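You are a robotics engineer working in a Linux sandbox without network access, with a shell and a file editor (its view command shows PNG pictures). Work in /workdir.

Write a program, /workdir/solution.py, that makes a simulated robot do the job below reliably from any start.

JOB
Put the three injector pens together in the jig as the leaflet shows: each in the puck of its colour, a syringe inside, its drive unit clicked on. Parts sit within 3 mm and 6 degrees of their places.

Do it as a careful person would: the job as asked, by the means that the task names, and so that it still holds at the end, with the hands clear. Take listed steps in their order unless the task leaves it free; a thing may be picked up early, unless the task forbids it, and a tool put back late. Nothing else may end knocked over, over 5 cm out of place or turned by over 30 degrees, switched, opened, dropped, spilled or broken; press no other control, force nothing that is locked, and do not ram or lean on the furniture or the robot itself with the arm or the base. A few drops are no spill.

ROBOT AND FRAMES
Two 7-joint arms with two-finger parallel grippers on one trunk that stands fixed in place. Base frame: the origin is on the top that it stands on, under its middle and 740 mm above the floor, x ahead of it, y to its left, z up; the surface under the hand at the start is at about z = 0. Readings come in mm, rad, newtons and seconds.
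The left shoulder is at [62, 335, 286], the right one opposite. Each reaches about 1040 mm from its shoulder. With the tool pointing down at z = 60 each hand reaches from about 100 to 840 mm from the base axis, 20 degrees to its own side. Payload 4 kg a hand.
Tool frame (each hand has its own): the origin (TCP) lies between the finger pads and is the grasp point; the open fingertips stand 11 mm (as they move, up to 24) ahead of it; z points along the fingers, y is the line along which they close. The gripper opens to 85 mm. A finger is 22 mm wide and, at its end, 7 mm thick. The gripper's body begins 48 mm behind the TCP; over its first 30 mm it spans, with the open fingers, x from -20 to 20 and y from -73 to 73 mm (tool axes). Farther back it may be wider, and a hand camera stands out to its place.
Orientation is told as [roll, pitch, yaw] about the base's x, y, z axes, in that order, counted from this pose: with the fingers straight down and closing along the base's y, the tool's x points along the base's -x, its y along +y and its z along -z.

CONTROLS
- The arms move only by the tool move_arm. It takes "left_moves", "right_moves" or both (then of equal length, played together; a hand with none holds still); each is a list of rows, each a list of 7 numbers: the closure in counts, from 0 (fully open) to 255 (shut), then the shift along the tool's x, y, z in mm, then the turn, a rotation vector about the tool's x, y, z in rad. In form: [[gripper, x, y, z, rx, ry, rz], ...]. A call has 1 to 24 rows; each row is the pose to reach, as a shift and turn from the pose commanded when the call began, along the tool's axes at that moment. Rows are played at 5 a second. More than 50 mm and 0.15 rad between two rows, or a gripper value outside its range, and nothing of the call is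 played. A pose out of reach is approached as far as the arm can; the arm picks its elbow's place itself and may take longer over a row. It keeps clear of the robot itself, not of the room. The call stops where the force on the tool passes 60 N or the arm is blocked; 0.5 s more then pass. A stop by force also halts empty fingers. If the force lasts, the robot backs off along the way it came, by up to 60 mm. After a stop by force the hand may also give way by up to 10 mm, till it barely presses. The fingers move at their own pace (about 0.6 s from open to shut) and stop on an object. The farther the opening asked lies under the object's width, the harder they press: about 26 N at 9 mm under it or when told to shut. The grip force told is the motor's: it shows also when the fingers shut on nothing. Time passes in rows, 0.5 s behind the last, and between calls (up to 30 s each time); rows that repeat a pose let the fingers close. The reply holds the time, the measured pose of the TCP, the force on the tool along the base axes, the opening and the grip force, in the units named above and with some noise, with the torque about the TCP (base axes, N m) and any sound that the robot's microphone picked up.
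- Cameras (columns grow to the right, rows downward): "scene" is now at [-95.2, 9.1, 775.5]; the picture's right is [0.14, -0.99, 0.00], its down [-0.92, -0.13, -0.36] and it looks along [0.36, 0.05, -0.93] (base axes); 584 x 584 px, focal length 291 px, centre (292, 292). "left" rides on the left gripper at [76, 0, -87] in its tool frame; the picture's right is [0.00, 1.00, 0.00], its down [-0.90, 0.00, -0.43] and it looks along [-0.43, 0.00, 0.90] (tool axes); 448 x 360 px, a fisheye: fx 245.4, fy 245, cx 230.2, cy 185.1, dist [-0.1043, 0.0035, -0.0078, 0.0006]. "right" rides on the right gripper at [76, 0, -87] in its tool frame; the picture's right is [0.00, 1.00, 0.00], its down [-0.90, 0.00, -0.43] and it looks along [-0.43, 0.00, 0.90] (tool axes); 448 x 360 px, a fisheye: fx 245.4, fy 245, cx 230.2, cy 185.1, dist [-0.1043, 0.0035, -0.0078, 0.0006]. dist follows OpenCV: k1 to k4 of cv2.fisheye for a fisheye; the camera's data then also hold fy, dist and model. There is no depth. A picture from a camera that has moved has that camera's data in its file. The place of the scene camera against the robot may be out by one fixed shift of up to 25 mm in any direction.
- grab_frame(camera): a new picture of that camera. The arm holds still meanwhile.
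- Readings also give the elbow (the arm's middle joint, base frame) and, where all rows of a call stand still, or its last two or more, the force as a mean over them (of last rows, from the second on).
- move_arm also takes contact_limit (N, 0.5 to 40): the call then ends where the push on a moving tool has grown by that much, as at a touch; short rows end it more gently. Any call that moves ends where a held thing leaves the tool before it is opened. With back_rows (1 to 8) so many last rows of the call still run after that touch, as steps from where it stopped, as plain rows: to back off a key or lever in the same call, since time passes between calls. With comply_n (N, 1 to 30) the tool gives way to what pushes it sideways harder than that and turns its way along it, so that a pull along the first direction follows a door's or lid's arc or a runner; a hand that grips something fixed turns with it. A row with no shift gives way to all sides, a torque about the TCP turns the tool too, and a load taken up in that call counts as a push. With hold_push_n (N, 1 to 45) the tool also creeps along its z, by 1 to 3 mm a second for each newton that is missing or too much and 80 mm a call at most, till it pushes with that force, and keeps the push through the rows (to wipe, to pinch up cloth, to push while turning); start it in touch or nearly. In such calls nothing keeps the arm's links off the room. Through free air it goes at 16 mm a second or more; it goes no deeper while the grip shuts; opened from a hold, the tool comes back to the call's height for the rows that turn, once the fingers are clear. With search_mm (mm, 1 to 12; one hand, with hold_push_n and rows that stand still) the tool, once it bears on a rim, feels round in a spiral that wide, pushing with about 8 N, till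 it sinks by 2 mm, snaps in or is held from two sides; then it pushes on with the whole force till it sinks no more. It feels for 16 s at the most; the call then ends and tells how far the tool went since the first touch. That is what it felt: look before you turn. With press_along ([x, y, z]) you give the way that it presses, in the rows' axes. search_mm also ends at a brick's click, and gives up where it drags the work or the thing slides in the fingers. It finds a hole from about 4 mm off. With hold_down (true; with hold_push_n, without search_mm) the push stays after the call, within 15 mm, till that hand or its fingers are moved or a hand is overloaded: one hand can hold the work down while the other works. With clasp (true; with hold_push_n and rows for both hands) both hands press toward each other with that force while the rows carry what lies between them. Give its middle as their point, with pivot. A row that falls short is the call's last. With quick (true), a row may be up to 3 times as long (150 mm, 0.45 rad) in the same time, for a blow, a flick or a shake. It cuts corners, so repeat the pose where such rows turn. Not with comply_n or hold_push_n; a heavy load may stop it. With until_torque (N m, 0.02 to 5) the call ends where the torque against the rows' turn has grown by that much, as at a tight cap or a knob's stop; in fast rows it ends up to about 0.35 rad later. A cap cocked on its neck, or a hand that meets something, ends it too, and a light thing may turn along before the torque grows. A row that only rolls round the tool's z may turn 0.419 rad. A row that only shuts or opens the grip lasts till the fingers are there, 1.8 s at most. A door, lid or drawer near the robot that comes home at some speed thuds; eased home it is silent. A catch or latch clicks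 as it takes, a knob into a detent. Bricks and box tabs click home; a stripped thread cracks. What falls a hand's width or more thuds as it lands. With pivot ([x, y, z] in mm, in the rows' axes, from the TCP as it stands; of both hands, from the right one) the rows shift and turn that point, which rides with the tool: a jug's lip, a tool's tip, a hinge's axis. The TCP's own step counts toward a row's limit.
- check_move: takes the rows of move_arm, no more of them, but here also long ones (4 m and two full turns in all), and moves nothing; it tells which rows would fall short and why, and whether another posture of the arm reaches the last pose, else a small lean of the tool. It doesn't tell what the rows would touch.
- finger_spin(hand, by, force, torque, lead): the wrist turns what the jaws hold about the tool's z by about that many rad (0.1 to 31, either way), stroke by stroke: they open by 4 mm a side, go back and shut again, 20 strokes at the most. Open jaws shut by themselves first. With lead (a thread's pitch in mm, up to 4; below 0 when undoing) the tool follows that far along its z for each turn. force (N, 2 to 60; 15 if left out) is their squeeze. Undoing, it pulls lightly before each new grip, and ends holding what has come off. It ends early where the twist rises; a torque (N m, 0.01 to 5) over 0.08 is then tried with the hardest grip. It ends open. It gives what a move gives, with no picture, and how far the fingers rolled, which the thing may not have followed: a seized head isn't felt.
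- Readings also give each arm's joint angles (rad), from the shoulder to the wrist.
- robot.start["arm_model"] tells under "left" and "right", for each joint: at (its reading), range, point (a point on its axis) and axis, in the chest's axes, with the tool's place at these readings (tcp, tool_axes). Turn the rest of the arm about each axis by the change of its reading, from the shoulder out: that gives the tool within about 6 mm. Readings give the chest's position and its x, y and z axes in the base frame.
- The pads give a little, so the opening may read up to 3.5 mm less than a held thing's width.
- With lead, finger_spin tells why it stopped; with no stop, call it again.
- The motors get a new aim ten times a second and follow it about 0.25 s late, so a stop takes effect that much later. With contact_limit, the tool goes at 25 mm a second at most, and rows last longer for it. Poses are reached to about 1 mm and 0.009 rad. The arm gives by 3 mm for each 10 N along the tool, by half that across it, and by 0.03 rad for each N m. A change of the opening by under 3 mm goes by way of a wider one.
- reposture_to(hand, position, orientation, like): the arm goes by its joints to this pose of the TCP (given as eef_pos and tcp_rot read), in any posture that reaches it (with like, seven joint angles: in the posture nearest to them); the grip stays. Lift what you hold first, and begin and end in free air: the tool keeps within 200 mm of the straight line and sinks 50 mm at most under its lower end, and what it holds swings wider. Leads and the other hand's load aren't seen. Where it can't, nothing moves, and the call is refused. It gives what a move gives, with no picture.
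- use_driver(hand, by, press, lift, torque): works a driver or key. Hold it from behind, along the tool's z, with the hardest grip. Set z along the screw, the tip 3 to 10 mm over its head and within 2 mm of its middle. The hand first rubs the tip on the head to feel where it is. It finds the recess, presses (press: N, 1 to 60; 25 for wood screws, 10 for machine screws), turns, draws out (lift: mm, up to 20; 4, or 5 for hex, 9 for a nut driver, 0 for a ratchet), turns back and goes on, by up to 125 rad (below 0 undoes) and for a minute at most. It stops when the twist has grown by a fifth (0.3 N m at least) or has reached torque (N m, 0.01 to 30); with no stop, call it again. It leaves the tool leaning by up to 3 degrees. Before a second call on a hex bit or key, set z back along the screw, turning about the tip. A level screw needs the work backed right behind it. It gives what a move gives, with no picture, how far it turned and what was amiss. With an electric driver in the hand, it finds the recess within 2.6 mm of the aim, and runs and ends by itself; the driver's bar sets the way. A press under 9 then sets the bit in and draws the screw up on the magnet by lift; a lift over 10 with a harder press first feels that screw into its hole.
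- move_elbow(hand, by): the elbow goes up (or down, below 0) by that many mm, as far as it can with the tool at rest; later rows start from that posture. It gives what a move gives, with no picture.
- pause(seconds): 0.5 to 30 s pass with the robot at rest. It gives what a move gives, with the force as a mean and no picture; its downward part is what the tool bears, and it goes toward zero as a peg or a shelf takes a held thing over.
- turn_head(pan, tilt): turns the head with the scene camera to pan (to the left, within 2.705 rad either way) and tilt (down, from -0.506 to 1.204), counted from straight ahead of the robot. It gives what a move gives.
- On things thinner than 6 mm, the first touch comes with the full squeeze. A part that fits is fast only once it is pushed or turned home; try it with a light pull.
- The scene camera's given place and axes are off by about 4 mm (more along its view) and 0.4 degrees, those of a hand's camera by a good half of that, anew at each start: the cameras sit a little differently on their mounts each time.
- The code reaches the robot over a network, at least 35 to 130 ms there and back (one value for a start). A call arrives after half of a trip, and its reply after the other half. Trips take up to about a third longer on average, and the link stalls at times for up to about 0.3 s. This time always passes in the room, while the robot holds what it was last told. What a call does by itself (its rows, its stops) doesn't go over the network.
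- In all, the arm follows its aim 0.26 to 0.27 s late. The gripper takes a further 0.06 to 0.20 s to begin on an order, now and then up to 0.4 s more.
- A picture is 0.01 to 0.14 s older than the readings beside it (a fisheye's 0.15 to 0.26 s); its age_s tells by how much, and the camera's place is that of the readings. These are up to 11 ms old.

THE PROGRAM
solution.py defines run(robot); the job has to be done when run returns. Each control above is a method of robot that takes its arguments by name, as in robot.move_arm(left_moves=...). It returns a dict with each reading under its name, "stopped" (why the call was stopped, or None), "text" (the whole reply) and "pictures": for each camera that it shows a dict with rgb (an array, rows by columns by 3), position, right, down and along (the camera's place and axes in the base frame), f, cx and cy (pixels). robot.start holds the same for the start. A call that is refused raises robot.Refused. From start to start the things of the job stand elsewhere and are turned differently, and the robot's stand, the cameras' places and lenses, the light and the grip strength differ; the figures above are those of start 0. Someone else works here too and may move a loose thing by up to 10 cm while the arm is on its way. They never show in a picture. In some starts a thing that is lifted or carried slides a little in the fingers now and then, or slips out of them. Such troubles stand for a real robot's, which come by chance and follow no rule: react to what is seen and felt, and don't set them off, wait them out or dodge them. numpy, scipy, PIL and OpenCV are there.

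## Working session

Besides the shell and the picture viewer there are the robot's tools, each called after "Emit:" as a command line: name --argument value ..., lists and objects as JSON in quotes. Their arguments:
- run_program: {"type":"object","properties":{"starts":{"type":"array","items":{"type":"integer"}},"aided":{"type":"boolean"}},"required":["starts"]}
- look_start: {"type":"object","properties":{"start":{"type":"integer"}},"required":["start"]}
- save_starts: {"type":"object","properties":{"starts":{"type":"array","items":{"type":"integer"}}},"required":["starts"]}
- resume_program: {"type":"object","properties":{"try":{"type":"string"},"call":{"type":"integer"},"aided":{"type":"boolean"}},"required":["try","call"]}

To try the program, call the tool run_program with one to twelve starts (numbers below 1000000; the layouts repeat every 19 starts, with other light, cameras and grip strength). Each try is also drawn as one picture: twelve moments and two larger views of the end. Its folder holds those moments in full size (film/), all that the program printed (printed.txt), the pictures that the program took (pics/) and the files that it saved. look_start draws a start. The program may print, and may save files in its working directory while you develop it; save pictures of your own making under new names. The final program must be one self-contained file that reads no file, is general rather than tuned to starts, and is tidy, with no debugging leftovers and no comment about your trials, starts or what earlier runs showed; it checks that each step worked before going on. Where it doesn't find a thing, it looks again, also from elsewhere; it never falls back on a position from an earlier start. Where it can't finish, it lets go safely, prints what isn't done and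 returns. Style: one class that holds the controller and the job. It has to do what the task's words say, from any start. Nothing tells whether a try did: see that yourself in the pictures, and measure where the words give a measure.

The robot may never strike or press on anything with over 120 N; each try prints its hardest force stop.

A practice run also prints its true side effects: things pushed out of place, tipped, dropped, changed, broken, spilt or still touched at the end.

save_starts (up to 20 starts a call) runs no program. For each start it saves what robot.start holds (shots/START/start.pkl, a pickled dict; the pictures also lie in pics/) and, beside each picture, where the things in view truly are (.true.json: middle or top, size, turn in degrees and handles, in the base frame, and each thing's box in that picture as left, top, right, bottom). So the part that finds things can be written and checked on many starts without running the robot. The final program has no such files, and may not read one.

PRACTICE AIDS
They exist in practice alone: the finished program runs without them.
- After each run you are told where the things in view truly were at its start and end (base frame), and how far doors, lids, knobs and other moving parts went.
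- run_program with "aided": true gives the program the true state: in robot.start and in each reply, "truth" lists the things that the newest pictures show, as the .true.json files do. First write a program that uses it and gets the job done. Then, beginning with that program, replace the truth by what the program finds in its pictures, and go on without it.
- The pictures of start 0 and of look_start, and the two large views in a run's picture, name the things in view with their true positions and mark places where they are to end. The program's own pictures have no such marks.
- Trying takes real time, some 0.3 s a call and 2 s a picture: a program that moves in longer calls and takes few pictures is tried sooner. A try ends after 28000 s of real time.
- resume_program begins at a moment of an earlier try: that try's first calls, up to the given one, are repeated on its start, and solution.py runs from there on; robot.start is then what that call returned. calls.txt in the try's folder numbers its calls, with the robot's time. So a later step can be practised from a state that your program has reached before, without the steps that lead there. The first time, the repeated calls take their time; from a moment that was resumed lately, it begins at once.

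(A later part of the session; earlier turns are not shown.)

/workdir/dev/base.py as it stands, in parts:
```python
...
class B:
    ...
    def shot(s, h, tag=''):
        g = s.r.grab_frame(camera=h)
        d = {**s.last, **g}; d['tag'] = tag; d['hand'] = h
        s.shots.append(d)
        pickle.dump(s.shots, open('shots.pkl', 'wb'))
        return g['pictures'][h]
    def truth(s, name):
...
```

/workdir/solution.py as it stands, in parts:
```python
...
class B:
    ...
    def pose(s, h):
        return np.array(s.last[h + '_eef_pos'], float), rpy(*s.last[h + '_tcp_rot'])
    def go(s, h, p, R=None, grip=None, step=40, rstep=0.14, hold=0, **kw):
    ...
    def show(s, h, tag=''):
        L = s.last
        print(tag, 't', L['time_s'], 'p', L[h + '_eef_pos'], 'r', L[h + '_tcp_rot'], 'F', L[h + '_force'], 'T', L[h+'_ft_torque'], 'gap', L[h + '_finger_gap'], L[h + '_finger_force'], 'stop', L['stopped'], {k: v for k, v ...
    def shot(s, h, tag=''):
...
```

View /tmp/a.png

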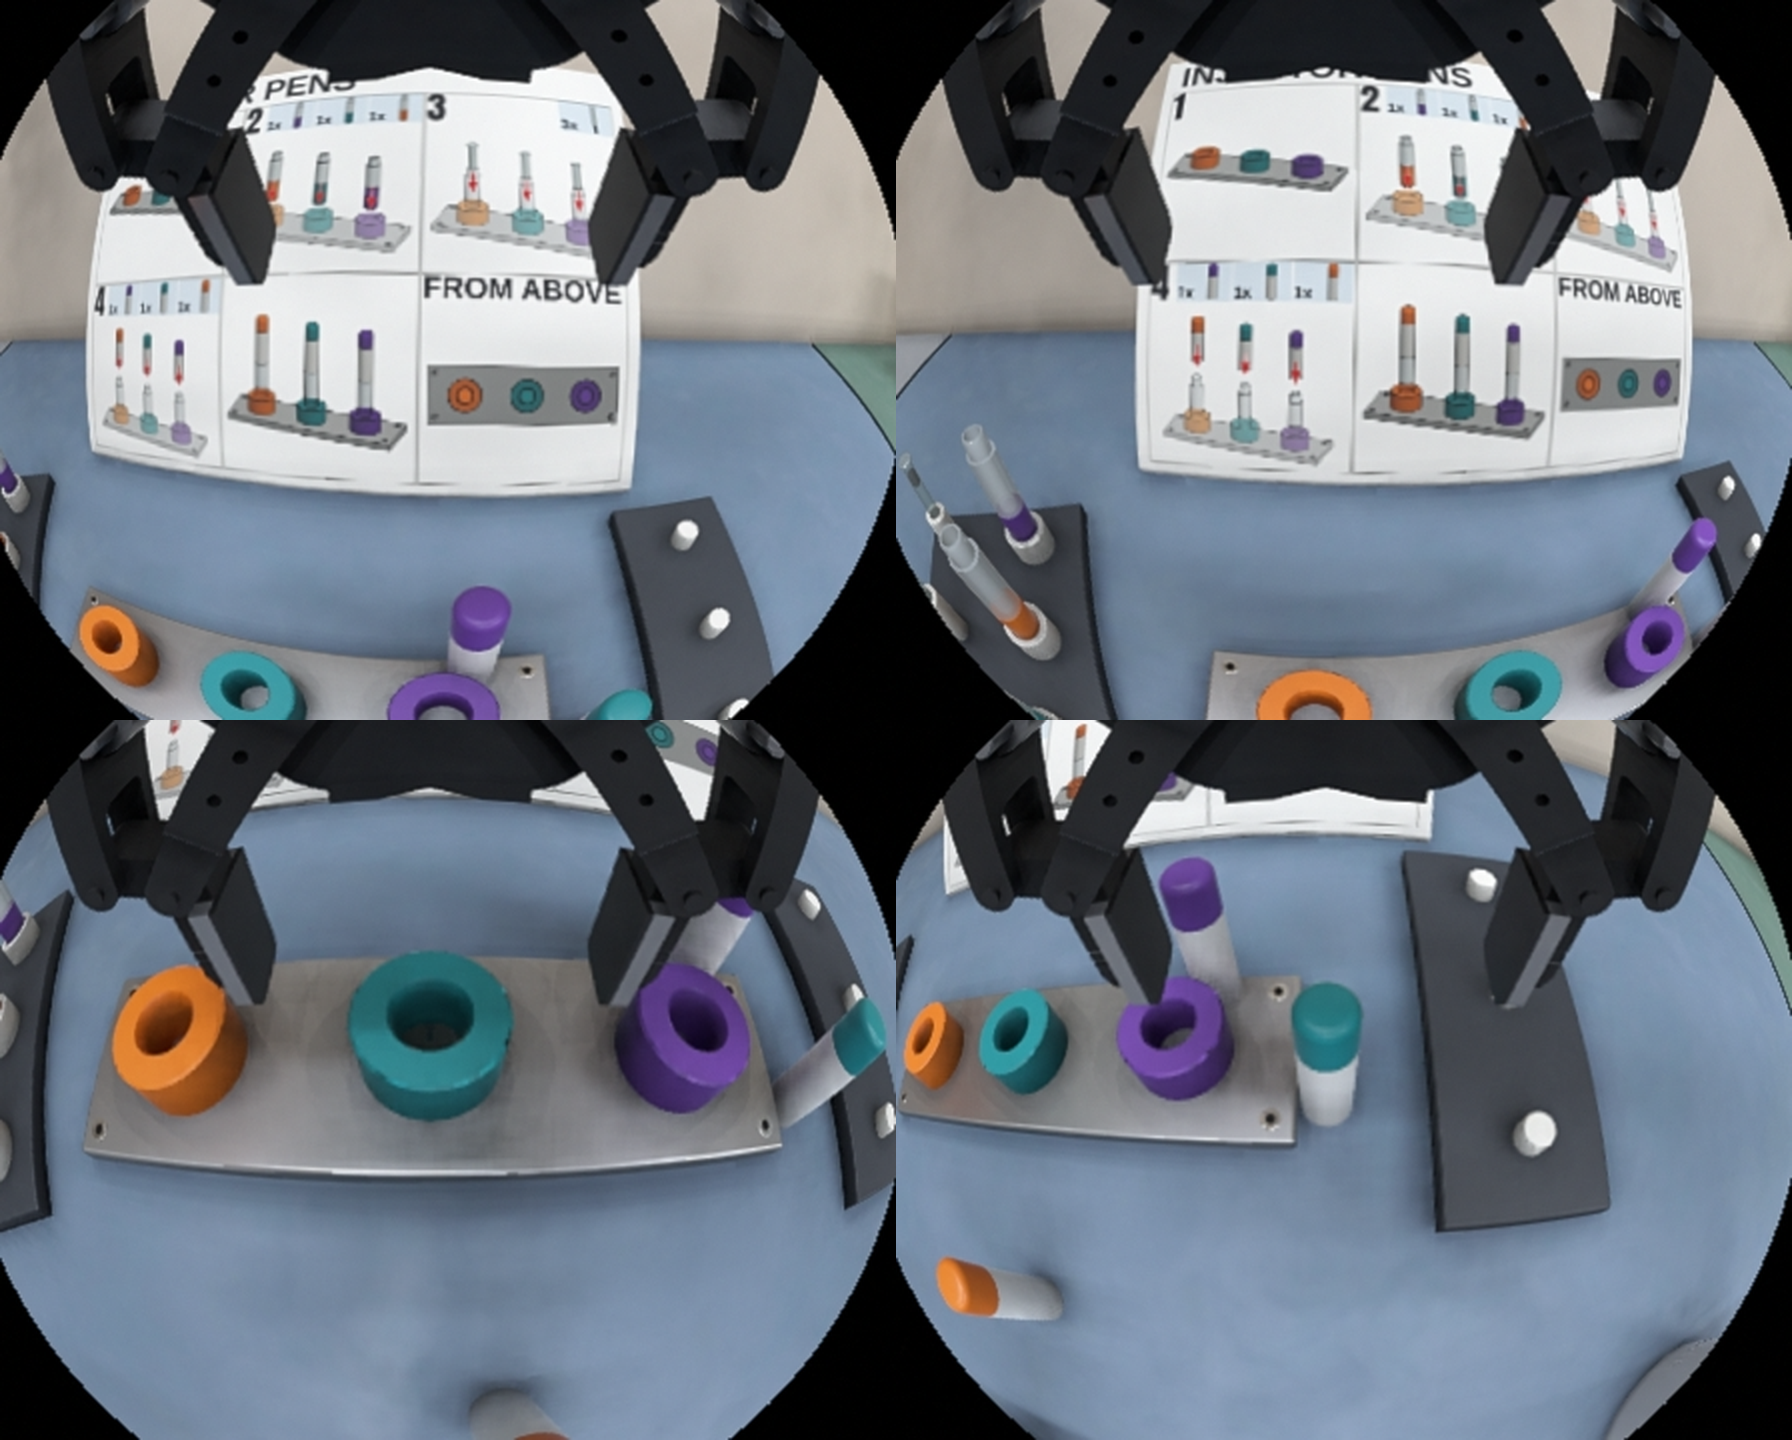

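View /tmp/b.png

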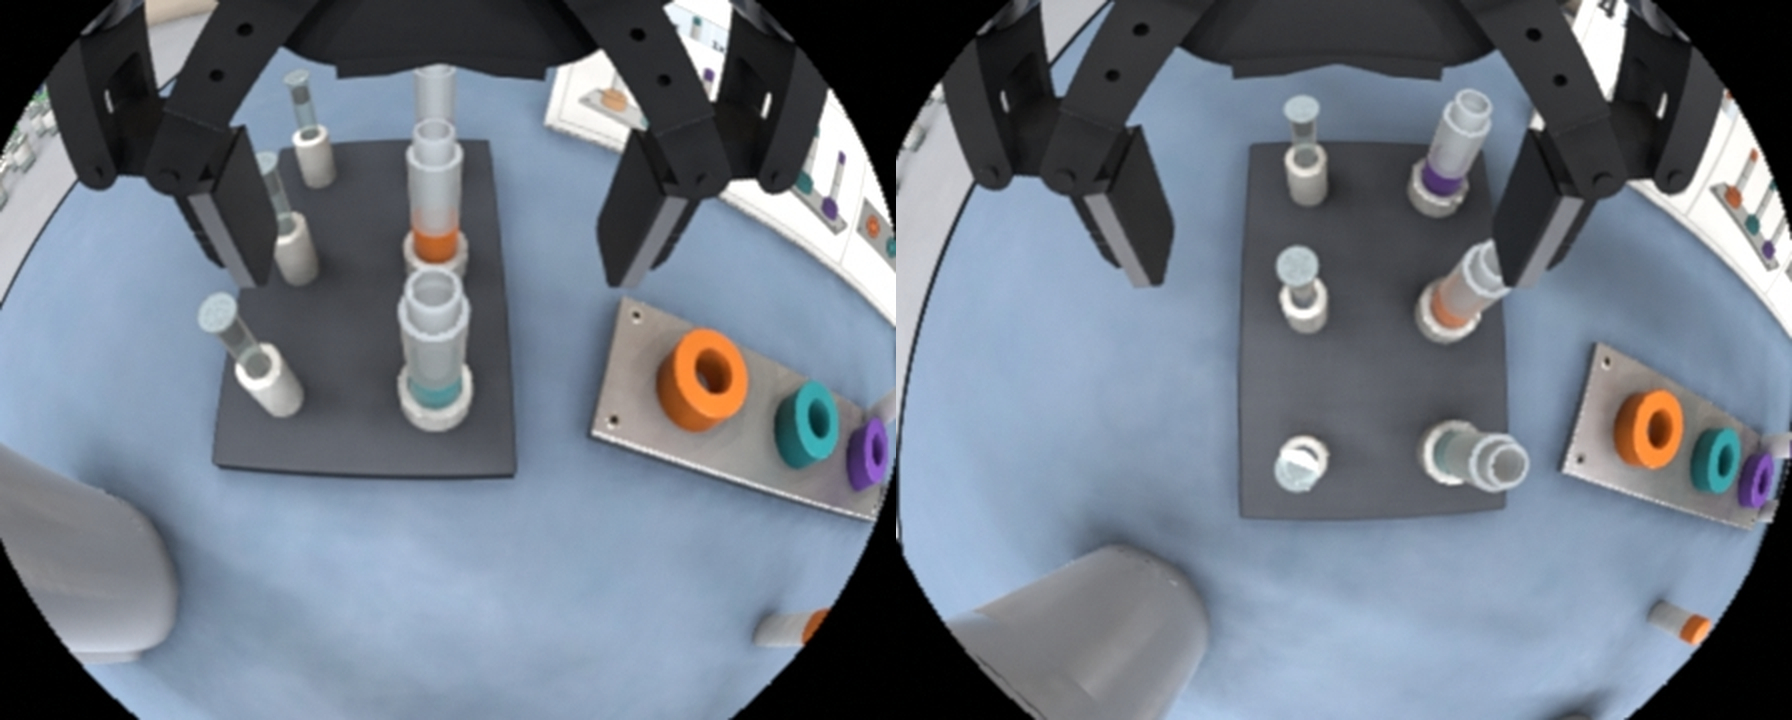

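```bash
cd /workdir; cat > dev/cam.py <<'EOF'
import numpy as np, cv2, pickle, glob
from scipy.spatial.transform import Rotation as Rot
class Cam:
    def __init__(s, pic, corr=None):
        s.rgb = pic['rgb']; s.p = np.array(pic['position'], float)
        R = np.array([pic['right'], pic['down'], pic['along']], float).T
        u, _, vt = np.linalg.svd(R); s.R = u @ vt
        if corr is not None:
            s.p = s.p + s.R @ corr[:3]; s.R = s.R @ Rot.from_rotvec(corr[3:6]).as_matrix()
        s.f = np.array([pic['f'], pic.get('fy', pic['f'])]); s.c = np.array([pic['cx'], pic['cy']])
        s.k = np.array(pic['dist']) if pic.get('model') == 'fisheye' else None
    def proj(s, P):
        q = (np.asarray(P, float) - s.p) @ s.R
        if s.k is None: return q[..., :2] / q[..., 2:] * s.f + s.c
        r = np.maximum(np.hypot(q[..., 0], q[..., 1]), 1e-9); t = np.arctan2(r, q[..., 2]); t2 = t * t
        td = t * (1 + t2 * (s.k[0] + t2 * (s.k[1] + t2 * (s.k[2] + t2 * s.k[3]))))
        return q[..., :2] * (td / r)[..., None] * s.f + s.c
    def ray(s, uv):
        m = (np.asarray(uv, float) - s.c) / s.f
        if s.k is None: d = np.concatenate([m, np.ones(m.shape[:-1] + (1,))], -1)
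        else:
            td = np.maximum(np.linalg.norm(m, axis=-1), 1e-9); t = td.copy()
            for _ in range(12):
                t2 = t * t; t = np.minimum(td / (1 + t2 * (s.k[0] + t2 * (s.k[1] + t2 * (s.k[2] + t2 * s.k[3])))), 1.5)
            d = np.concatenate([m * (np.sin(t) / td)[..., None], np.cos(t)[..., None]], -1)
        d = d @ s.R.T
        return d / np.linalg.norm(d, axis=-1, keepdims=True)
    def plane(s, uv, z):
        d = s.ray(uv); return s.p + d * ((z - s.p[2]) / d[..., 2])[..., None]
    def patch(s, o, ex, ey, xs, ys):
        P = np.asarray(o, float) + xs[None, :, None] * np.asarray(ex, float) + ys[:, None, None] * np.asarray(ey, float)
        uv = s.proj(P).astype(np.float32)
        return cv2.remap(s.rgb, uv[..., 0], uv[..., 1], cv2.INTER_CUBIC)
def load(run):
    f = glob.glob(f'/workdir/runs/{run}*/shots.pkl')[0]
    return pickle.load(open(f, 'rb'))
def grid(im, xs, ys, step=10):
    im = im.copy()
    for i, x in enumerate(xs):
        if abs(x / step - round(x / step)) < 1e-6:
            im[:12, i] = (255, 255, 0); im[::8, i] = (255, 255, 0); cv2.putText(im, '%d' % round(x), (i + 2, 22), 0, 0.35, (255, 255, 0))
    for j, y in enumerate(ys):
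        if abs(y / step - round(y / step)) < 1e-6:
            im[j, :12] = (255, 255, 0); im[j, ::8] = (255, 255, 0); cv2.putText(im, '%d' % round(y), (12, j + 4), 0, 0.35, (255, 255, 0))
    return im
def save(im, f='/tmp/a.png'): cv2.imwrite(f, im[..., ::-1])
EOF
cd dev; python3 - <<'EOF'
from cam import *
S=load('004')
out=[]
xs=np.arange(-120,120,.25); ys=np.arange(320,230,-.25)
for k in (3,4,5):
    s=S[k]; c=Cam(s['pictures'][s['hand']])
    out.append(grid(c.patch([0,0,35],[0,1,0],[1,0,0],xs,ys),xs,ys))
save(np.vstack(out))
EOF
```

```text
(no output)
```

View /tmp/a.png

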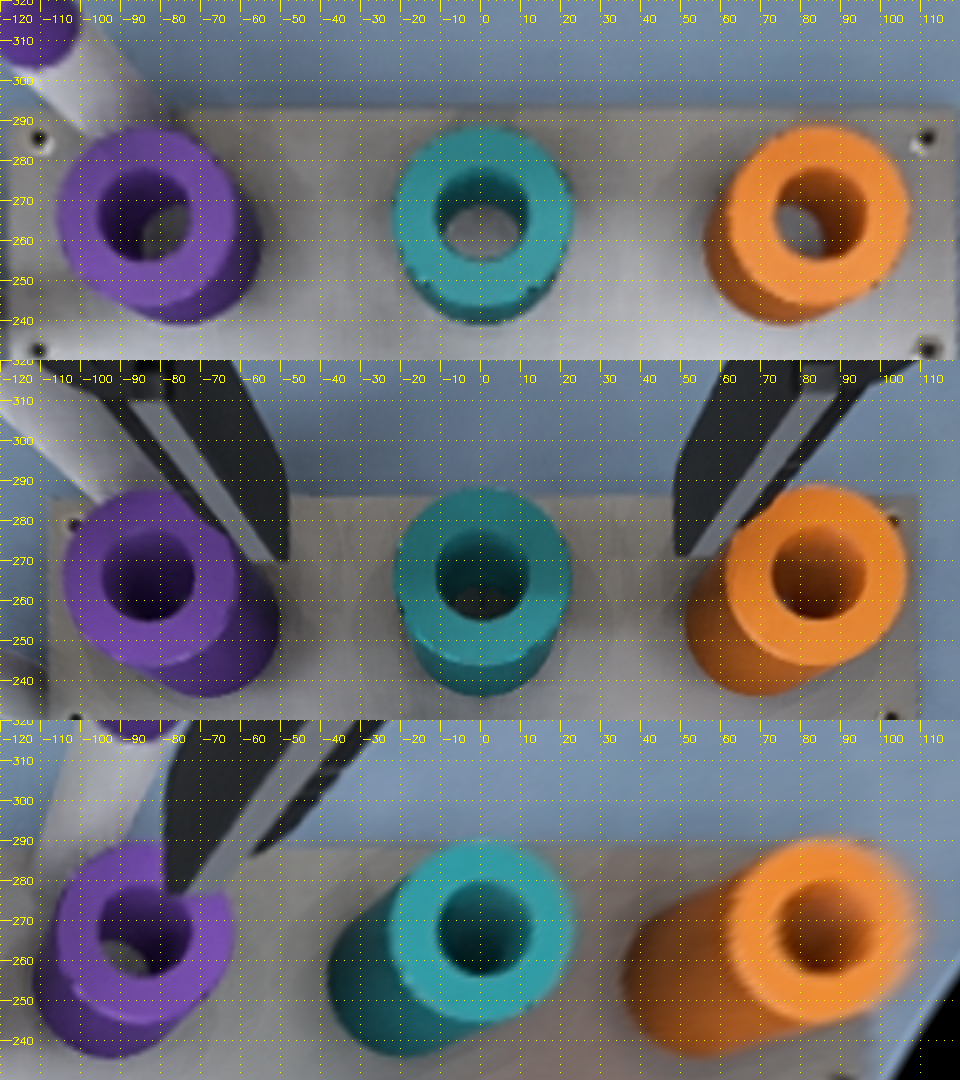

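```bash
cd /workdir/dev; cat > kin.py <<'EOF'
import numpy as np, pickle
from scipy.spatial.transform import Rotation as Rot
DOWN = np.diag([-1.0, 1.0, -1.0])
def rpy(r, p, y): return Rot.from_euler('xyz', [r, p, y]).as_matrix() @ DOWN
class Kin:
    def __init__(s, start, h):
        m = start['arm_model'][h]; c = np.array(start['chest position'])
        s.q0 = np.array(m['at']); s.pt = np.array(m['point']) + c; s.ax = np.array(m['axis']); s.ax /= np.linalg.norm(s.ax, axis=1)[:, None]
        s.tcp = np.array(m['tcp']) + c; s.R = np.array(m['tool_axes']).T; s.lim = np.array(m['range'])
    def fk(s, q):
        R = np.eye(3); t = np.zeros(3); P = []; A = []
        for i in range(7):
            P.append(R @ s.pt[i] + t); A.append(R @ s.ax[i])
            Ri = Rot.from_rotvec(s.ax[i] * (q[i] - s.q0[i])).as_matrix()
            t = t + R @ (s.pt[i] - Ri @ s.pt[i]); R = R @ Ri
        return R @ s.tcp + t, R @ s.R, np.array(P), np.array(A)
EOF
python3 - <<'EOF'
from kin import *
np.set_printoptions(precision=3,suppress=True,linewidth=150)
for st in range(19):
    d=pickle.load(open(f'../shots/{st}/start.pkl','rb'))
    print(st,d['left_joint angles'],d['right_joint angles'])
for st in (0,7):
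  d=pickle.load(open(f'../shots/{st}/start.pkl','rb'))
  for h in ('left','right'):
    k=Kin(d,h)
    p,R,P,A=k.fk(np.zeros(7)); print(h,p,R.ravel()); 
    if st==0: print(np.hstack([P,A]))
    p,R,P,A=k.fk([0,.5,0,1.4,0,np.pi-1.9,0]); print(p,Rot.from_matrix(R@DOWN).as_euler('xyz'))
EOF
```

```text
0 [0.295, 0.44, 0.831, 1.372, -0.323, 1.468, -2.621] [0.803, 0.363, -0.003, 1.408, 0.002, 1.368, 2.334]
1 [-0.538, 0.396, -1.227, 1.655, 0.38, 1.363, 2.395] [-0.339, 0.353, -1.007, 1.573, 0.3, 1.382, 2.445]
2 [-0.508, 0.569, -1.229, 1.421, 0.534, 1.517, 2.447] [-0.14, 0.321, -0.778, 1.496, 0.227, 1.415, 2.494]
3 [0.403, 0.192, 0.761, 1.714, -0.138, 1.29, -2.754] [0.543, 0.251, -0.222, 1.459, 0.056, 1.438, 2.375]
4 [-0.719, 0.581, -1.302, 1.662, 0.574, 1.347, 2.466] [-0.009, 0.353, -0.67, 1.494, 0.22, 1.37, 2.466]
5 [0.648, 0.522, 1.342, 1.599, -0.513, 1.433, -2.403] [0.232, 0.44, -0.494, 1.456, 0.211, 1.3, 2.4]
6 [0.389, 0.398, 0.7, 1.478, -0.258, 1.36, -2.817] [0.714, 0.314, -0.075, 1.415, 0.023, 1.414, 2.353]
7 [-0.96, 0.503, -1.368, 1.761, 0.511, 1.306, 2.615] [0.597, 0.284, -0.19, 1.466, 0.054, 1.396, 2.354]
8 [-0.641, 0.716, -1.393, 1.48, 0.703, 1.524, 2.405] [-0.099, 0.342, -0.735, 1.569, 0.234, 1.319, 2.478]
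9 [-0.552, 0.349, -1.196, 1.627, 0.33, 1.393, 2.457] [0.36, 0.468, -0.367, 1.428, 0.169, 1.278, 2.402]
10 [-0.045, 0.288, -0.6, 1.59, 0.166, 1.314, 2.564] [-0.318, 0.545, -0.911, 1.525, 0.44, 1.286, 2.494]
11 [0.005, 0.213, 0.375, 1.491, -0.079, 1.454, -2.77] [0.583, 0.295, -0.194, 1.571, 0.058, 1.281, 2.356]
12 [-0.806, 0.511, -1.351, 1.587, 0.503, 1.45, 2.56] [0.105, 0.417, -0.567, 1.592, 0.236, 1.201, 2.423]
13 [0.351, 0.63, -0.365, 0.93, 0.213, 1.613, 2.499] [-0.803, 0.761, -1.545, 1.728, 0.77, 1.438, 2.283]
14 [-0.15, 0.291, -0.682, 1.689, 0.194, 1.227, 2.564] [0.031, 0.386, -0.644, 1.543, 0.237, 1.292, 2.435]
15 [-0.199, 0.375, -0.524, 1.607, 0.197, 1.213, 2.777] [0.173, 0.361, -0.499, 1.384, 0.171, 1.44, 2.475]
16 [-0.093, 0.323, -0.639, 1.719, 0.208, 1.168, 2.538] [-0.454, 0.552, -1.093, 1.501, 0.494, 1.388, 2.473]
17 [-0.742, 0.599, -1.304, 1.501, 0.578, 1.478, 2.573] [0.581, 0.251, -0.176, 1.461, 0.044, 1.433, 2.384]
18 [2.279, -0.59, 1.358, 1.693, 0.576, 1.585, 2.187] [0.215, 0.44, -0.524, 1.44, 0.222, 1.319, 2.391]
left [  60.301  328.558 1330.435] [-1.  0.  0. -0. -1.  0.  0.  0.  1.]
[[  60.2    330.     157.5      0.       0.      -1.   ]
 [  60.246  335.345  285.8      0.       1.       0.   ]
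 [  60.259  341.74   496.191    0.       0.       1.   ]
 [  60.251  335.456  706.556   -0.       1.      -0.   ]
 [  60.235  329.028  915.02     0.       0.       1.   ]
 [  60.266  328.877 1020.935    0.       1.      -0.   ]
 [  60.295  328.642 1188.335    0.       0.       1.   ]]
[559.428 328.505 243.896] [ 0.    -0.     3.142]
right [  60.433 -328.711 1330.346] [-1.  0.  0. -0. -1. -0.  0. -0.  1.]
[[  60.2   -330.     157.5      0.       0.       1.   ]
 [  60.245 -335.376  285.8      0.       1.       0.   ]
 [  60.198 -341.81   496.21    -0.       0.      -1.   ]
 [  60.296 -335.374  706.558   -0.       1.       0.   ]
 [  60.289 -329.021  914.941   -0.       0.      -1.   ]
 [  60.34  -328.817 1020.846   -0.       1.       0.   ]
 [  60.373 -328.694 1188.246   -0.       0.      -1.   ]]
[ 559.315 -328.672  243.878] [ 0.    -0.     3.142]
left [  60.05   328.75  1330.348] [-1. -0.  0.  0. -1.  0.  0.  0.  1.]
[559.082 328.679 243.808] [ 0.    -0.     3.142]
right [  59.905 -328.827 1330.309] [-1. -0. -0.  0. -1. -0. -0. -0.  1.]
[ 559.292 -328.867  243.862] [0.    0.    3.141]
```

```bash
cd /workdir/dev; cat > base.py <<'EOF'
import numpy as np, time, pickle
from scipy.spatial.transform import Rotation as Rot
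DOWN = np.diag([-1.0, 1.0, -1.0])
def rpy(r, p, y): return Rot.from_euler('xyz', [r, p, y]).as_matrix() @ DOWN
SH = {'left': np.array([60., 330]), 'right': np.array([60., -330])}
class Kin:
    def __init__(s, start, h):
        m = start['arm_model'][h]; c = np.array(start['chest position']); s.h = h
        s.q0 = np.array(m['at']); s.pt = np.array(m['point']) + c; s.ax = np.array(m['axis']); s.ax /= np.linalg.norm(s.ax, axis=1)[:, None]
        s.tcp = np.array(m['tcp']) + c; s.R = np.array(m['tool_axes']).T; s.lim = np.array(m['range'])
    def fk(s, q):
        R = np.eye(3); t = np.zeros(3); P = []; A = []
        for i in range(7):
            P.append(R @ s.pt[i] + t); A.append(R @ s.ax[i])
            Ri = Rot.from_rotvec(s.ax[i] * (q[i] - s.q0[i])).as_matrix()
            t = t + R @ (s.pt[i] - Ri @ s.pt[i]); R = R @ Ri
        return R @ s.tcp + t, R @ s.R, np.array(P), np.array(A)
    def ik(s, p, R):
        sg = 1 if s.h == 'right' else -1
        w = p - 310 * R[:, 2]; az = np.arctan2(*(w[:2] - SH[s.h])[::-1]); yaw = np.arctan2(-R[1, 0], -R[0, 0])
        q = np.array([sg * az, .5, 0, 1.5, 0, 1.1, sg * ((yaw - az) % (2 * np.pi) - np.pi)])
        for _ in range(40):
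            t, Q, P, A = s.fk(q)
            e = np.r_[p - t, 300 * Rot.from_matrix(R @ Q.T).as_rotvec()]
            J = np.vstack([np.cross(A, t - P).T, 300 * A.T]); J[:, 2] = 0
            dq = J.T @ np.linalg.solve(J @ J.T + 25 * np.eye(6), e); q += dq / max(1, np.abs(dq).max() / .4)
            if np.abs(e).max() < .1: break
        return q, np.abs(e).max()
class B:
    def __init__(s, robot):
        s.r = robot; s.last = robot.start; s.grip = {'left': 0, 'right': 0}; s.n = 0; s.shots = []
        s.kin = {h: Kin(robot.start, h) for h in SH} if 'arm_model' in robot.start else None
    def pose(s, h):
        return np.array(s.last[h + '_eef_pos'], float), rpy(*s.last[h + '_tcp_rot'])
    def go(s, h, p, R=None, grip=None, step=40, rstep=0.14, hold=0, **kw):
        p = np.array(p, float)
        if grip is not None: s.grip[h] = grip
        for _ in range(4):
            p0, R0 = s.pose(h)
            if R is None: R = R0
            d = R0.T @ (p - p0); w = Rot.from_matrix(R0.T @ R).as_rotvec()
            n = int(max(1, np.ceil(np.linalg.norm(d) / step), np.ceil(np.linalg.norm(w) / rstep)))
            rows = [[s.grip[h], *(d * (i + 1) / n), *(w * (i + 1) / n)] for i in range(min(n, 24 - hold))]
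            rows += [rows[-1]] * hold
            s.rows(h, rows, **kw)
            if s.last['stopped'] or n <= 24 - hold: return s.last
    def rows(s, h, rows, **kw):
        s.last = s.r.move_arm(**{h + '_moves': [[float(v) for v in r] for r in rows]}, **kw)
        s.extra()
    def rel(s, h, d, n=1, hold=0, grip=None, w=(0, 0, 0), **kw):
        if grip is not None: s.grip[h] = grip
        rows = [[s.grip[h], *(np.array(d) * (i + 1) / n), *(np.array(w) * (i + 1) / n)] for i in range(n)]
        s.rows(h, rows + [rows[-1]] * hold, **kw)
    def extra(s):
        for l in s.last['text'].split('\n'):
            if not any(l.startswith(k) for k in ('time_s', 'left_', 'right_', 'chest', 'head pan')) and 'joints allow' not in l: print('   >>', l)
    def fine(s, h, p, R, n=2, verbose=False, **kw):
        s.go(h, p, R, hold=1, **kw)
        for i in range(n):
            if verbose: s.err(h, p, R)
            s.go(h, p, R, hold=1)
        if verbose: s.err(h, p, R)
    def err(s, h, p, R):
        p0, R0 = s.pose(h); print('    err', np.round(p0 - p, 2), np.round(Rot.from_matrix(R0 @ R.T).as_rotvec(), 4))
    def repo(s, h, p, R):
        q, e = s.kin[h].ik(np.array(p, float), R)
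        s.last = s.r.reposture_to(hand=h, position=[float(v) for v in p], orientation=[float(v) for v in Rot.from_matrix(R @ DOWN).as_euler('xyz')], like=[float(v) for v in q])
        s.extra(); print('repo', h, s.last['time_s'], np.round(q, 2), round(e, 1), s.last[h + '_joint angles'])
    def show(s, h, tag=''):
        L = s.last
        print(tag, 't', L['time_s'], 'p', L[h + '_eef_pos'], 'r', L[h + '_tcp_rot'], 'F', L[h + '_force'], 'T', L[h+'_ft_torque'], 'gap', L[h + '_finger_gap'], L[h + '_finger_force'], 'stop', L['stopped'])
    def shot(s, h, tag=''):
        g = s.r.grab_frame(camera=h)
        d = {**s.last, **g}; d['tag'] = tag; d['hand'] = h
        s.shots.append(d)
        pickle.dump(s.shots, open('shots.pkl', 'wb'))
        s.tr = g.get('truth')
        return g['pictures'][h]
    def truth(s, name):
        return [(t['centre'], t['tilt']) for t in s.tr if name in t['name']]
EOF
cat > e2.py <<'EOF'
def run(robot):
    b = B(robot); D = np.radians
    b.go('left', [400, 400, 340]); b.go('right', [300, -100, 340])
    b.repo('left', [300, 480, 330], rpy(0, 0, D(90)))
    b.repo('right', [267, 0, 300], rpy(0, 0, D(-20)))
    for yaw, z in ((-20, 200), (-20, 120), (-90, 120), (-180, 120), (-270, 120), (-270, 200)):
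        b.fine('right', [267, 0, z], rpy(0, 0, D(yaw)), n=2, verbose=True); b.shot('right', 'jig'); print(b.last['right_joint angles'])
    b.go('right', [267, 0, 200], rpy(0, 0, D(-180))); b.go('right', [267, 0, 200], rpy(0, 0, D(-70)))
    for p, yaw in (([221, 206, 130], -69), ([196, 271, 130], -69), ([221, 206, 130], 21), ([196, 271, 120], 21), ([250, 240, 150], -159)):
        if yaw == -159: b.go('right', p, rpy(0, 0, D(-69)))
        b.fine('right', p, rpy(0, 0, D(yaw)), n=1, verbose=True); b.shot('right', 'board'); print(b.last['right_joint angles'], b.last['right_elbow'])
    b.go('right', [267, 0, 250], rpy(0, 0, D(-90)))
    b.go('right', [330, -400, 250], rpy(0, 0, D(-90)))
    b.shot('scene')
    b.go('left', [330, 200, 300], rpy(0, 0, D(60)))
    for yaw, z in ((20, 200), (20, 120), (90, 120), (180, 120), (270, 120)):
        b.fine('left', [267, 0, z], rpy(0, 0, D(yaw)), n=1, verbose=True); b.shot('left', 'jig'); print(b.last['left_joint angles'])
EOF
cat base.py e2.py > ../solution.py
```

```text
(no output)
```

Emit:
run_program --starts '[0]' --aided true

```text
start 0: the program ran to its end; ended at 96 s after 65 calls; force stops 0; side effects: none; picture: runs/005_start0/film.png
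truly, at the start (base frame, mm): orange pen shell middle [286.0, 232.0, 57.0], turned 111.0 degrees; filled pen syringe middle [326.0, 322.0, 52.0], turned 111.0 degrees; teal pen shell middle [221.0, 206.0, 57.0], turned 111.0 degrees; filled pen syringe middle [261.0, 297.0, 52.0], turned 111.0 degrees; purple pen shell middle [352.0, 257.0, 57.0], turned 111.0 degrees; filled pen syringe middle [196.0, 271.0, 52.0], turned 111.0 degrees; orange drive unit middle [151.0, -21.0, 37.0], turned 106.0 degrees; teal drive unit middle [251.0, -147.0, 37.0], turned 139.0 degrees; purple drive unit middle [302.0, -98.0, 47.0], turned 151.0 degrees; leaflet middle [530.0, -5.0, 133.0], turned -92.0 degrees; drive unit board middle [300.0, -230.0, 12.0], turned -90.0 degrees; shell board middle [274.0, 264.0, 24.0], turned -69.0 degrees
truly, at the end (base frame, mm): orange pen shell middle [286.0, 232.0, 57.0], turned 111.0 degrees; filled pen syringe middle [326.0, 322.0, 52.0], turned 111.0 degrees; teal pen shell middle [221.0, 206.0, 57.0], turned 111.0 degrees; filled pen syringe middle [261.0, 297.0, 52.0], turned 111.0 degrees; purple pen shell middle [352.0, 257.0, 57.0], turned 111.0 degrees; filled pen syringe middle [196.0, 271.0, 52.0], turned 111.0 degrees; orange drive unit middle [151.0, -21.0, 37.0], turned 106.0 degrees; teal drive unit middle [251.0, -147.0, 37.0], turned 139.0 degrees; purple drive unit middle [302.0, -98.0, 47.0], turned 151.0 degrees; leaflet middle [530.0, -5.0, 133.0], turned -92.0 degrees; drive unit board middle [300.0, -230.0, 12.0], turned -90.0 degrees; shell board middle [274.0, 264.0, 24.0], turned -69.0 degrees
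 0.9] [-0.0052 -0.0056  0.0021]
[1.009, 0.445, -0.005, 1.97, 0.016, 0.728, 1.768]
    err [ 0.9 -0.2 -0.3] [ 0.005   0.002  -0.0052]
    err [ 0.1 -0.1 -0.2] [-0.003  -0.      0.0058]
    err [ 0.1 -0.1 -0.3] [-0.003   0.     -0.0042]
[1.246, 0.456, 0.323, 1.979, -0.206, 0.742, 0.766]
    err [-2.  -0.9 -0.3] [0.007  0.     0.0016]
    err [1.3 0.4 0. ] [-0.002  -0.002   0.0016]
    err [1.3 0.4 0.1] [-0.002  -0.002   0.0016]
[1.55, 0.529, 0.763, 1.99, -0.494, 0.815, -0.504]
    err [-2.3  1.1  0.3] [ 0.003   0.003  -0.0048]
    err [ 0.8 -0.8  0.6] [-0.005   0.004   0.0052]
    err [-0.4 -0.1 -0.5] [ 0.005  -0.005  -0.0038]
[1.785, 0.698, 1.18, 2.009, -0.794, 0.988, -1.777]
    err [-1.1 -0.3 -1.2] [ 0.      0.     -0.0038]
    err [ 0.4 -0.1  0.2] [-0.002  -0.      0.0052]
    err [0.3 0.  0.1] [-0.002   0.     -0.0038]
[1.887, 0.59, 1.335, 1.881, -0.623, 1.183, -1.906]
    err [ 2.6 -0.9 -5.1] [-0.0037  0.004  -0.0017]
    err [-1.2  0.5  1.4] [ 0.0083 -0.0022 -0.0017]
[1.471, 0.752, 0.349, 1.358, -0.269, 1.068, 0.855] [96.1, -42.4, 589.6]
    err [1.2 1.5 2.5] [-0.0037  0.0039  0.0073]
    err [-1.2  0.4  0.7] [-0.0001 -0.0054 -0.0017]
[1.513, 0.888, 0.363, 1.079, -0.293, 1.22, 0.761] [84.2, -2.8, 547.0]
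    err [-1.1 -0.9  1. ] [ 0.004   0.0036 -0.0055]
    err [ 0.3 -0.6 -0.7] [-0.0052  0.0023  0.0015]
[1.25, 0.752, -0.049, 1.333, 0.038, 1.061, 2.206] [156.9, -56.0, 593.1]
    err [-0.9 -1.2 -1. ] [ 0.0007 -0.0019  0.0015]
    err [ 0.5 -0.2  0.9] [ 0.0026 -0.0011  0.0015]
[1.332, 0.887, -0.03, 1.084, 0.024, 1.169, 2.15] [141.9, -15.2, 551.7]
    err [-0.5  1.   1.2] [ 0.0035 -0.0008  0.0031]
    err [ 0.2 -0.6 -1.6] [-0.0019 -0.0007 -0.0019]
[1.562, 0.887, 0.696, 1.141, -0.543, 1.29, -0.546] [69.4, -1.5, 549.2]
    err [ 0.5  1.3 -0.6] [ 0.001  -0.0028 -0.0021]
    err [-0.1 -0.5  0.7] [-0.0005 -0.0044 -0.0001]
[0.445, 0.421, -0.775, 1.834, 0.346, 1.023, 1.435]
    err [-2.2 -1.8  0.9] [ 0.0002  0.0054 -0.0001]
    err [ 0.3  0.6 -0.3] [ 0.0032 -0.0031 -0.0001]
[0.529, 0.55, -0.677, 1.957, 0.48, 0.799, 1.316]
    err [0.3 0.5 0.1] [-0.004   0.004   0.0042]
    err [0.3 0.4 0.2] [-0.004   0.004   0.0022]
[0.744, 0.476, -0.353, 1.965, 0.232, 0.738, 0.337]
    err [0.7 0.8 0.3] [ 0.005  -0.005  -0.0056]
    err [-0.1 -0.5  0.6] [0.005  0.003  0.0036]
[1.058, 0.449, 0.068, 1.967, -0.045, 0.735, -0.965]
    err [-1.2  0.4 -0.1] [-0.004  -0.007  -0.0022]
    err [ 0.   0.3 -0.2] [-0.005   0.002  -0.0032]
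[1.358, 0.469, 0.483, 1.99, -0.319, 0.754, -2.251]
```

```bash
cd /workdir/dev; head -12 ../runs/005_start0/printed.txt; cat > fit1.py <<'EOF'
from cam import *
from scipy.optimize import least_squares
from scipy.ndimage import map_coordinates, gaussian_filter
np.set_printoptions(precision=3,suppress=True,linewidth=150)
S=[s for s in load('005') if s['tag']=='jig']
ang=np.linspace(0,2*np.pi,48,endpoint=False); U=np.c_[np.cos(ang),np.sin(ang),0*ang]
# params: corr right 6, corr left 6, pucks 3x2, z, Ro, Ri
x=np.r_[np.zeros(12),267,-85,267,0,267,85,35,22.5,11.5]
def pts(x):
    return np.concatenate([np.r_[x[12+2*i:14+2*i],x[18]]+U*r for i in range(3) for r in x[19:21]])
N3=np.tile(U,(6,1))
def cam(s,x): return Cam(s['pictures'][s['hand']], x[:6] if s['hand']=='right' else x[6:12])
def search(c,P,N3,w):
    uv=c.proj(P); t=c.proj(P+np.cross(N3,[0,0,.1]))-uv; n=np.c_[t[:,1],-t[:,0]]; n/=np.linalg.norm(n,axis=1)[:,None]
    o=np.arange(-w-1,w+1.01,.25); G=uv[:,None]+n[:,None]*o[None,:,None]
    im=gaussian_filter(c.rgb.astype(float),(.6,.6,0))
    v=np.stack([map_coordinates(im[...,k],[G[...,1],G[...,0]],order=3,mode='nearest') for k in range(3)],-1)
    g=np.linalg.norm(v[:,4:]-v[:,:-4],axis=-1); oo=o[2:-2]
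    i=np.clip(g.argmax(1),1,len(oo)-2); r=np.arange(len(i))
    a,b,cc=g[r,i-1],g[r,i],g[r,i+1]; d=oo[i]+.25*np.clip((a-cc)/(2*(a-2*b+cc)-1e-9),-1,1)
    return uv+n*d[:,None],n,(b>8)&(np.abs(d)<w)
for w in (5,4,3,2,1.5,1.5):
    M=[search(cam(s,x),pts(x),N3,w) for s in S]
    def res(x):
        P=pts(x)
        return np.concatenate([(((cam(s,x).proj(P)-m[0])*m[1]).sum(1))[m[2]] for s,m in zip(S,M)]+[x[:3]/30,x[6:9]/30])
    r=least_squares(res,x,loss='cauchy',f_scale=w/5,x_scale='jac'); x=r.x
    print(w,np.median(np.abs(r.fun)),x[:3],x[3:6]*57.3,x[6:9],x[9:12]*57.3,x[12:])
np.save('cal0.npy',x)
# single view residual shifts
for s,m in zip(S,M):
    c=cam(s,x); out=[]
    for i in range(3):
        sl=slice(96*i,96*i+96); P=pts(x)[sl]
        f=lambda d:(((c.proj(P+np.r_[d,0])-m[0][sl])*m[1][sl]).sum(1))[m[2][sl]]
        out+=list(least_squares(f,[0,0],loss='cauchy',f_scale=.3).x)
    print(s['hand'],np.round(out,2))
EOF
python3 fit1.py
```

```text
repo left 17.7 [-0.56 -0.06  0.    1.84  0.    1.36  2.13] 0.0 [-0.478, -0.058, 0.084, 1.843, 0.002, 1.358, 2.129]
repo right 20.2 [ 1.01  0.21  0.    1.64 -0.    1.29  1.78] 0.0 [0.997, 0.215, -0.016, 1.639, 0.005, 1.293, 1.78]
    err [ 2.1 -0.1 -0.1] [ 0.0018 -0.0038  0.0021]
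    err [ 0.4 -0.3  0.4] [0.001  0.0028 0.0021]
    err [-0.5 -0.1 -0.5] [0.001  0.0028 0.0021]
[1.012, 0.312, 0.01, 1.857, -0.009, 0.972, 1.796]
    err [-1.6  1.9  0.4] [ 0.0014 -0.0048 -0.0069]
    err [ 0.1 -0.2 -0.3] [0.0017 0.0047 0.0011]
    err [ 0.1 -0.4  0.9] [-0.0052 -0.0056  0.0021]
[1.009, 0.445, -0.005, 1.97, 0.016, 0.728, 1.768]
    err [ 0.9 -0.2 -0.3] [ 0.005   0.002  -0.0052]
    err [ 0.1 -0.1 -0.2] [-0.003  -0.      0.0058]
5 0.4493554340292246 [ -2.975  11.995 -21.128] [-0.009  0.706 -1.42 ] [ -0.61   13.101 -19.159] [-0.054  0.469 -1.54 ] [271.181 -84.272 269.01    0.676 266.723  85.501  57.661  22.529  11.321]
4 0.36852371800935024 [ -5.754  18.929 -33.635] [ 0.112  1.574 -3.041] [ -2.511  18.944 -31.523] [-0.182  1.148 -3.122] [273.84  -83.832 269.025   0.765 264.228  85.319  72.196  22.622  11.615]
3 0.354798667949461 [ -5.268  17.098 -29.9  ] [ 0.115  1.404 -2.657] [ -2.016  17.026 -27.802] [-0.2    0.971 -2.726] [273.195 -83.902 269.046   0.742 264.896  85.363  67.995  22.601  11.637]
2 0.33303028888908287 [ -5.563  17.576 -30.856] [ 0.119  1.504 -2.889] [ -2.292  17.333 -28.743] [-0.235  1.066 -2.952] [273.584 -83.876 269.055   0.76  264.549  85.359  69.025  22.588  11.658]
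1.5 0.31841176234257373 [ -5.454  17.714 -31.031] [ 0.133  1.468 -2.815] [ -2.15   17.32  -28.897] [-0.261  1.019 -2.88 ] [273.485 -83.867 269.072   0.756 264.685  85.336  69.265  22.574  11.671]
1.5 0.315957261007268 [ -5.413  17.665 -30.929] [ 0.134  1.454 -2.793] [ -2.109  17.26  -28.796] [-0.263  1.005 -2.855] [273.448 -83.87  269.072   0.756 264.728  85.335  69.152  22.572  11.672]
right [ 0.5   0.15  0.21 -0.04  0.31  0.14]
right [ 0.01  0.13 -0.1  -0.06  0.09  0.05]
right [ 0.32 -0.17  0.29 -0.32  0.21 -0.02]
right [ 0.31 -0.38  0.15 -0.09  0.05 -0.11]
right [ 0.53 -0.09  0.57  0.28  0.33 -0.13]
right [ 0.78 -0.09  0.62  0.06  0.39 -0.47]
left [-0.1   0.09 -0.1  -0.05 -0.08 -0.08]
left [-0.61 -0.19 -0.62 -0.25 -0.31 -0.02]
left [-0.16  0.54 -0.09  0.36 -0.36  0.64]
left [-0.3  -0.02 -0.37 -0.1  -0.43 -0.02]
left [-0.41  0.19 -0.28  0.28 -0.09  0.09]
```

```bash
cd /workdir/dev; cat > fit1.py <<'EOF'
from cam import *
import sys
from scipy.optimize import least_squares
from scipy.ndimage import map_coordinates, gaussian_filter
np.set_printoptions(precision=3,suppress=True,linewidth=150)
S=[s for s in load('005') if s['tag']=='jig']+[s for s in load('004') if s['tag'] in('jig','drive')]
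ang=np.linspace(0,2*np.pi,48,endpoint=False); U=np.c_[np.cos(ang),np.sin(ang),0*ang]
x=np.r_[np.zeros(12),267,-85,267,0,267,85,35,22.5,11.5, 0,0,0, 0,0]
def pts(x):
    return np.concatenate([np.r_[x[12+2*i:14+2*i],x[18]]+U*r for i in range(3) for r in x[19:21]])
N3=np.tile(U,(6,1))
def cam(s,x):
    c=Cam(s['pictures'][s['hand']], x[:6] if s['hand']=='right' else x[6:12])
    if s['hand']=='left': c.p=c.p+x[21:24]
    c.f=c.f*(1+x[24 if s['hand']=='right' else 25])
    return c
def search(c,P,N3,w):
    uv=c.proj(P); t=c.proj(P+np.cross(N3,[0,0,.1]))-uv; n=np.c_[t[:,1],-t[:,0]]; n/=np.linalg.norm(n,axis=1)[:,None]
    o=np.arange(-w-1,w+1.01,.25); G=uv[:,None]+n[:,None]*o[None,:,None]
    im=gaussian_filter(c.rgb.astype(float),(.6,.6,0))
    v=np.stack([map_coordinates(im[...,k],[G[...,1],G[...,0]],order=3,mode='nearest') for k in range(3)],-1)
    g=np.linalg.norm(v[:,4:]-v[:,:-4],axis=-1); oo=o[2:-2]
    i=np.clip(g.argmax(1),1,len(oo)-2); r=np.arange(len(i))
    a,b,cc=g[r,i-1],g[r,i],g[r,i+1]; d=oo[i]+.25*np.clip((a-cc)/(2*(a-2*b+cc)-1e-9),-1,1)
    far=((P-c.p)[:,:2]*N3[:,:2]).sum(1)>0
    return uv+n*d[:,None],n,(b>8)&(np.abs(d)<w)
for extra in (0,1):
  for w in (5,4,3,2,1.5,1.5):
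    M=[search(cam(s,x),pts(x),N3,w) for s in S]
    def res(x):
        P=pts(x)
        return np.concatenate([(((cam(s,x).proj(P)-m[0])*m[1]).sum(1))[m[2]] for s,m in zip(S,M)]+[x[:3]/10,x[6:9]/10,x[3:6]*20,x[9:12]*20,x[21:24]*(.1 if extra else 100),x[24:]*(1 if extra else 1e4)])
    r=least_squares(res,x,loss='soft_l1',f_scale=w/8,x_scale='jac'); x=r.x
  print(w,np.median(np.abs(r.fun)),x[:3],x[3:6]*57.3,x[6:9],x[9:12]*57.3,x[12:])
  for s,m in zip(S,M):
    c=cam(s,x); out=[]
    for i in range(3):
        sl=slice(96*i,96*i+96); P=pts(x)[sl]
        f=lambda d:(((c.proj(P+np.r_[d,0])-m[0][sl])*m[1][sl]).sum(1))[m[2][sl]]
        out+=list(least_squares(f,[0,0],loss='cauchy',f_scale=.3).x)
    print(s['hand'],np.round(out,2))
np.save('cal0.npy',x)
out=[]
for k in (1,2,3,7,9,12):
    s=S[k]; c=cam(s,x); xs=np.arange(-30,30,.2)
    im=c.patch(np.r_[x[14:16],x[18]],[0,1,0],[1,0,0],xs,xs).copy()
    for r in x[19:21]:
        for u in U: cv2.circle(im,(int(round(150+u[0]*r*5)),int(round(150+u[1]*r*5))),1,(255,255,0),-1)
    out.append(im)
save(np.vstack([np.hstack(out[:3]),np.hstack(out[3:])]))
EOF
python3 fit1.py
```

```text
1.5 0.30811379374190306 [-0.407  1.239  3.531] [ 0.151 -0.066 -0.297] [1.03  1.76  5.606] [ 0.016 -0.075 -0.329] [269.593 -84.221 269.305   0.418 269.106  85.087  31.082  22.573  11.636   0.581  -0.191   0.      0.     -0.   ]
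right [ 0.1   0.07 -0.11  0.14  0.01  0.17]
right [0.26 0.18 0.15 0.27 0.3  0.21]
right [ 0.3  -0.15  0.43 -0.3   0.43 -0.04]
right [ 0.05 -0.3  -0.05 -0.2  -0.2  -0.04]
right [-0.01  0.23  0.17  0.76  0.08  0.3 ]
right [ 0.51  0.08  0.53  0.33  0.42 -0.21]
left [ 0.06  0.04  0.05  0.03 -0.01  0.03]
left [-0.14 -0.11 -0.21 -0.12  0.    0.16]
left [ 0.03  0.26  0.14  0.26 -0.19  0.17]
left [-0.13 -0.03 -0.16  0.08 -0.24  0.12]
left [-0.03  0.26  0.01  0.14  0.07  0.03]
right [-0.64 -0.94 -0.87 -0.66 -0.8  -0.69]
right [-0.33  0.28 -0.37 -0.49 -0.25 -0.74]
right [0.14 0.07 0.18 0.25 0.1  0.32]
1.5 0.3020361766177249 [-0.682  0.777  3.763] [ 0.167  0.003 -0.3  ] [ 0.859 -4.906 20.357] [ 0.039 -0.017 -0.323] [269.68  -84.302 269.382   0.341 269.155  85.026  29.771  22.583  11.637   0.737  -0.349  14.268   0.004  -0.003]
right [ 0.09  0.28 -0.14  0.24 -0.    0.22]
right [0.22 0.23 0.1  0.29 0.28 0.29]
right [ 0.21 -0.12  0.31 -0.26  0.3   0.08]
right [-0.06 -0.25 -0.16 -0.08 -0.3   0.06]
right [-0.01  0.27  0.15  0.88  0.03  0.37]
right [ 0.47  0.3   0.42  0.44  0.28 -0.17]
left [ 0.08 -0.06  0.07  0.01  0.03  0.12]
left [-0.07 -0.12 -0.13 -0.15  0.1   0.17]
left [ 0.08  0.13  0.16  0.1  -0.17  0.01]
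left [-0.07 -0.1  -0.1   0.06 -0.14  0.07]
left [ 0.07  0.15  0.07  0.05  0.14 -0.11]
right [-0.66 -0.84 -0.91 -0.61 -0.82 -0.61]
right [-0.33  0.15 -0.37 -0.54 -0.28 -0.67]
right [ 0.13  0.17  0.14  0.25 -0.01 -0.38]
```

View /tmp/a.png

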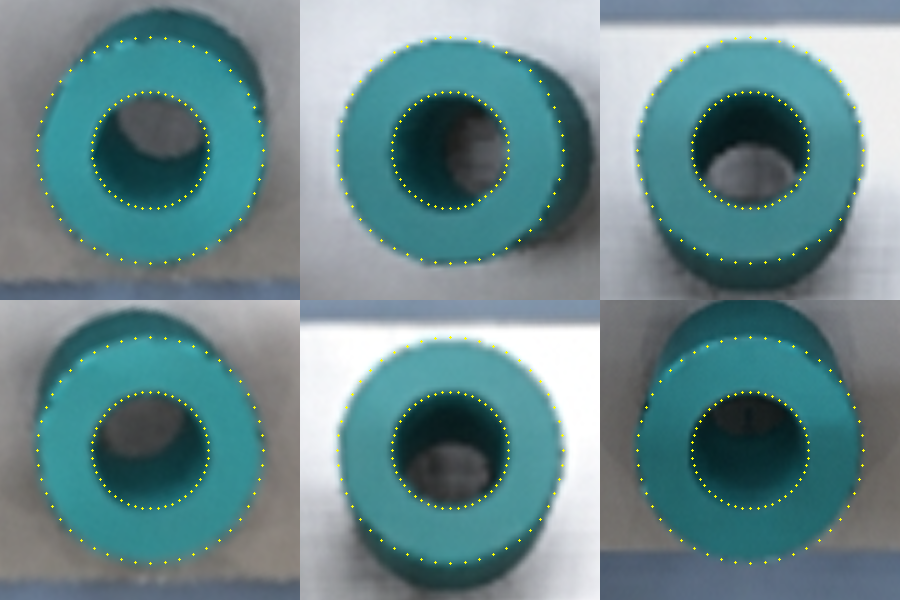

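```bash
cd /workdir/dev; cat > e3.py <<'EOF'
def run(robot):
    b = B(robot); D = np.radians; h = 'right'
    b.go('right', [300, -100, 340])
    b.repo('right', [267, 0, 300], rpy(0, 0, D(-40)))
    R = rpy(0, 0, D(-40))
    def sp(tag):
        L = b.last; print(tag, L['time_s'], L['right_eef_pos'], L['right_tcp_rot'], L['right_joint angles'])
    def pause(t):
        b.last = robot.pause(seconds=t); sp('pause')
    b.go(h, [269, 0, 110], R); sp('go'); b.shot(h, 'jig'); pause(.5); b.shot(h, 'jig'); pause(2); b.shot(h, 'jig')
    for d, n in (((.4, 0, 0), 7), ((-.4, 0, 0), 7), ((0, .4, 0), 6), ((0, -.4, 0), 6), ((0, 0, 3), 4)):
        for i in range(n):
            b.rel(h, d, hold=1); sp(str(d))
            if i in (2, n - 1): b.shot(h, 'jig')
    b.rel(h, (0, 0, -30), n=2); sp('up')
    for i in range(4):
        b.rel(h, (0, 0, 0), hold=1); sp('zero')
    b.rel(h, (0, 0, 30), n=1, contact_limit=10); sp('contact'); b.shot(h, 'jig')
    b.rel(h, (0, 0, -30), n=10); sp('up slow'); b.shot(h, 'jig')
    b.rel(h, (0, 0, 30), n=10); sp('down slow'); b.shot(h, 'jig')
EOF
cat base.py e3.py > ../solution.py
```

```text
(no output)
```

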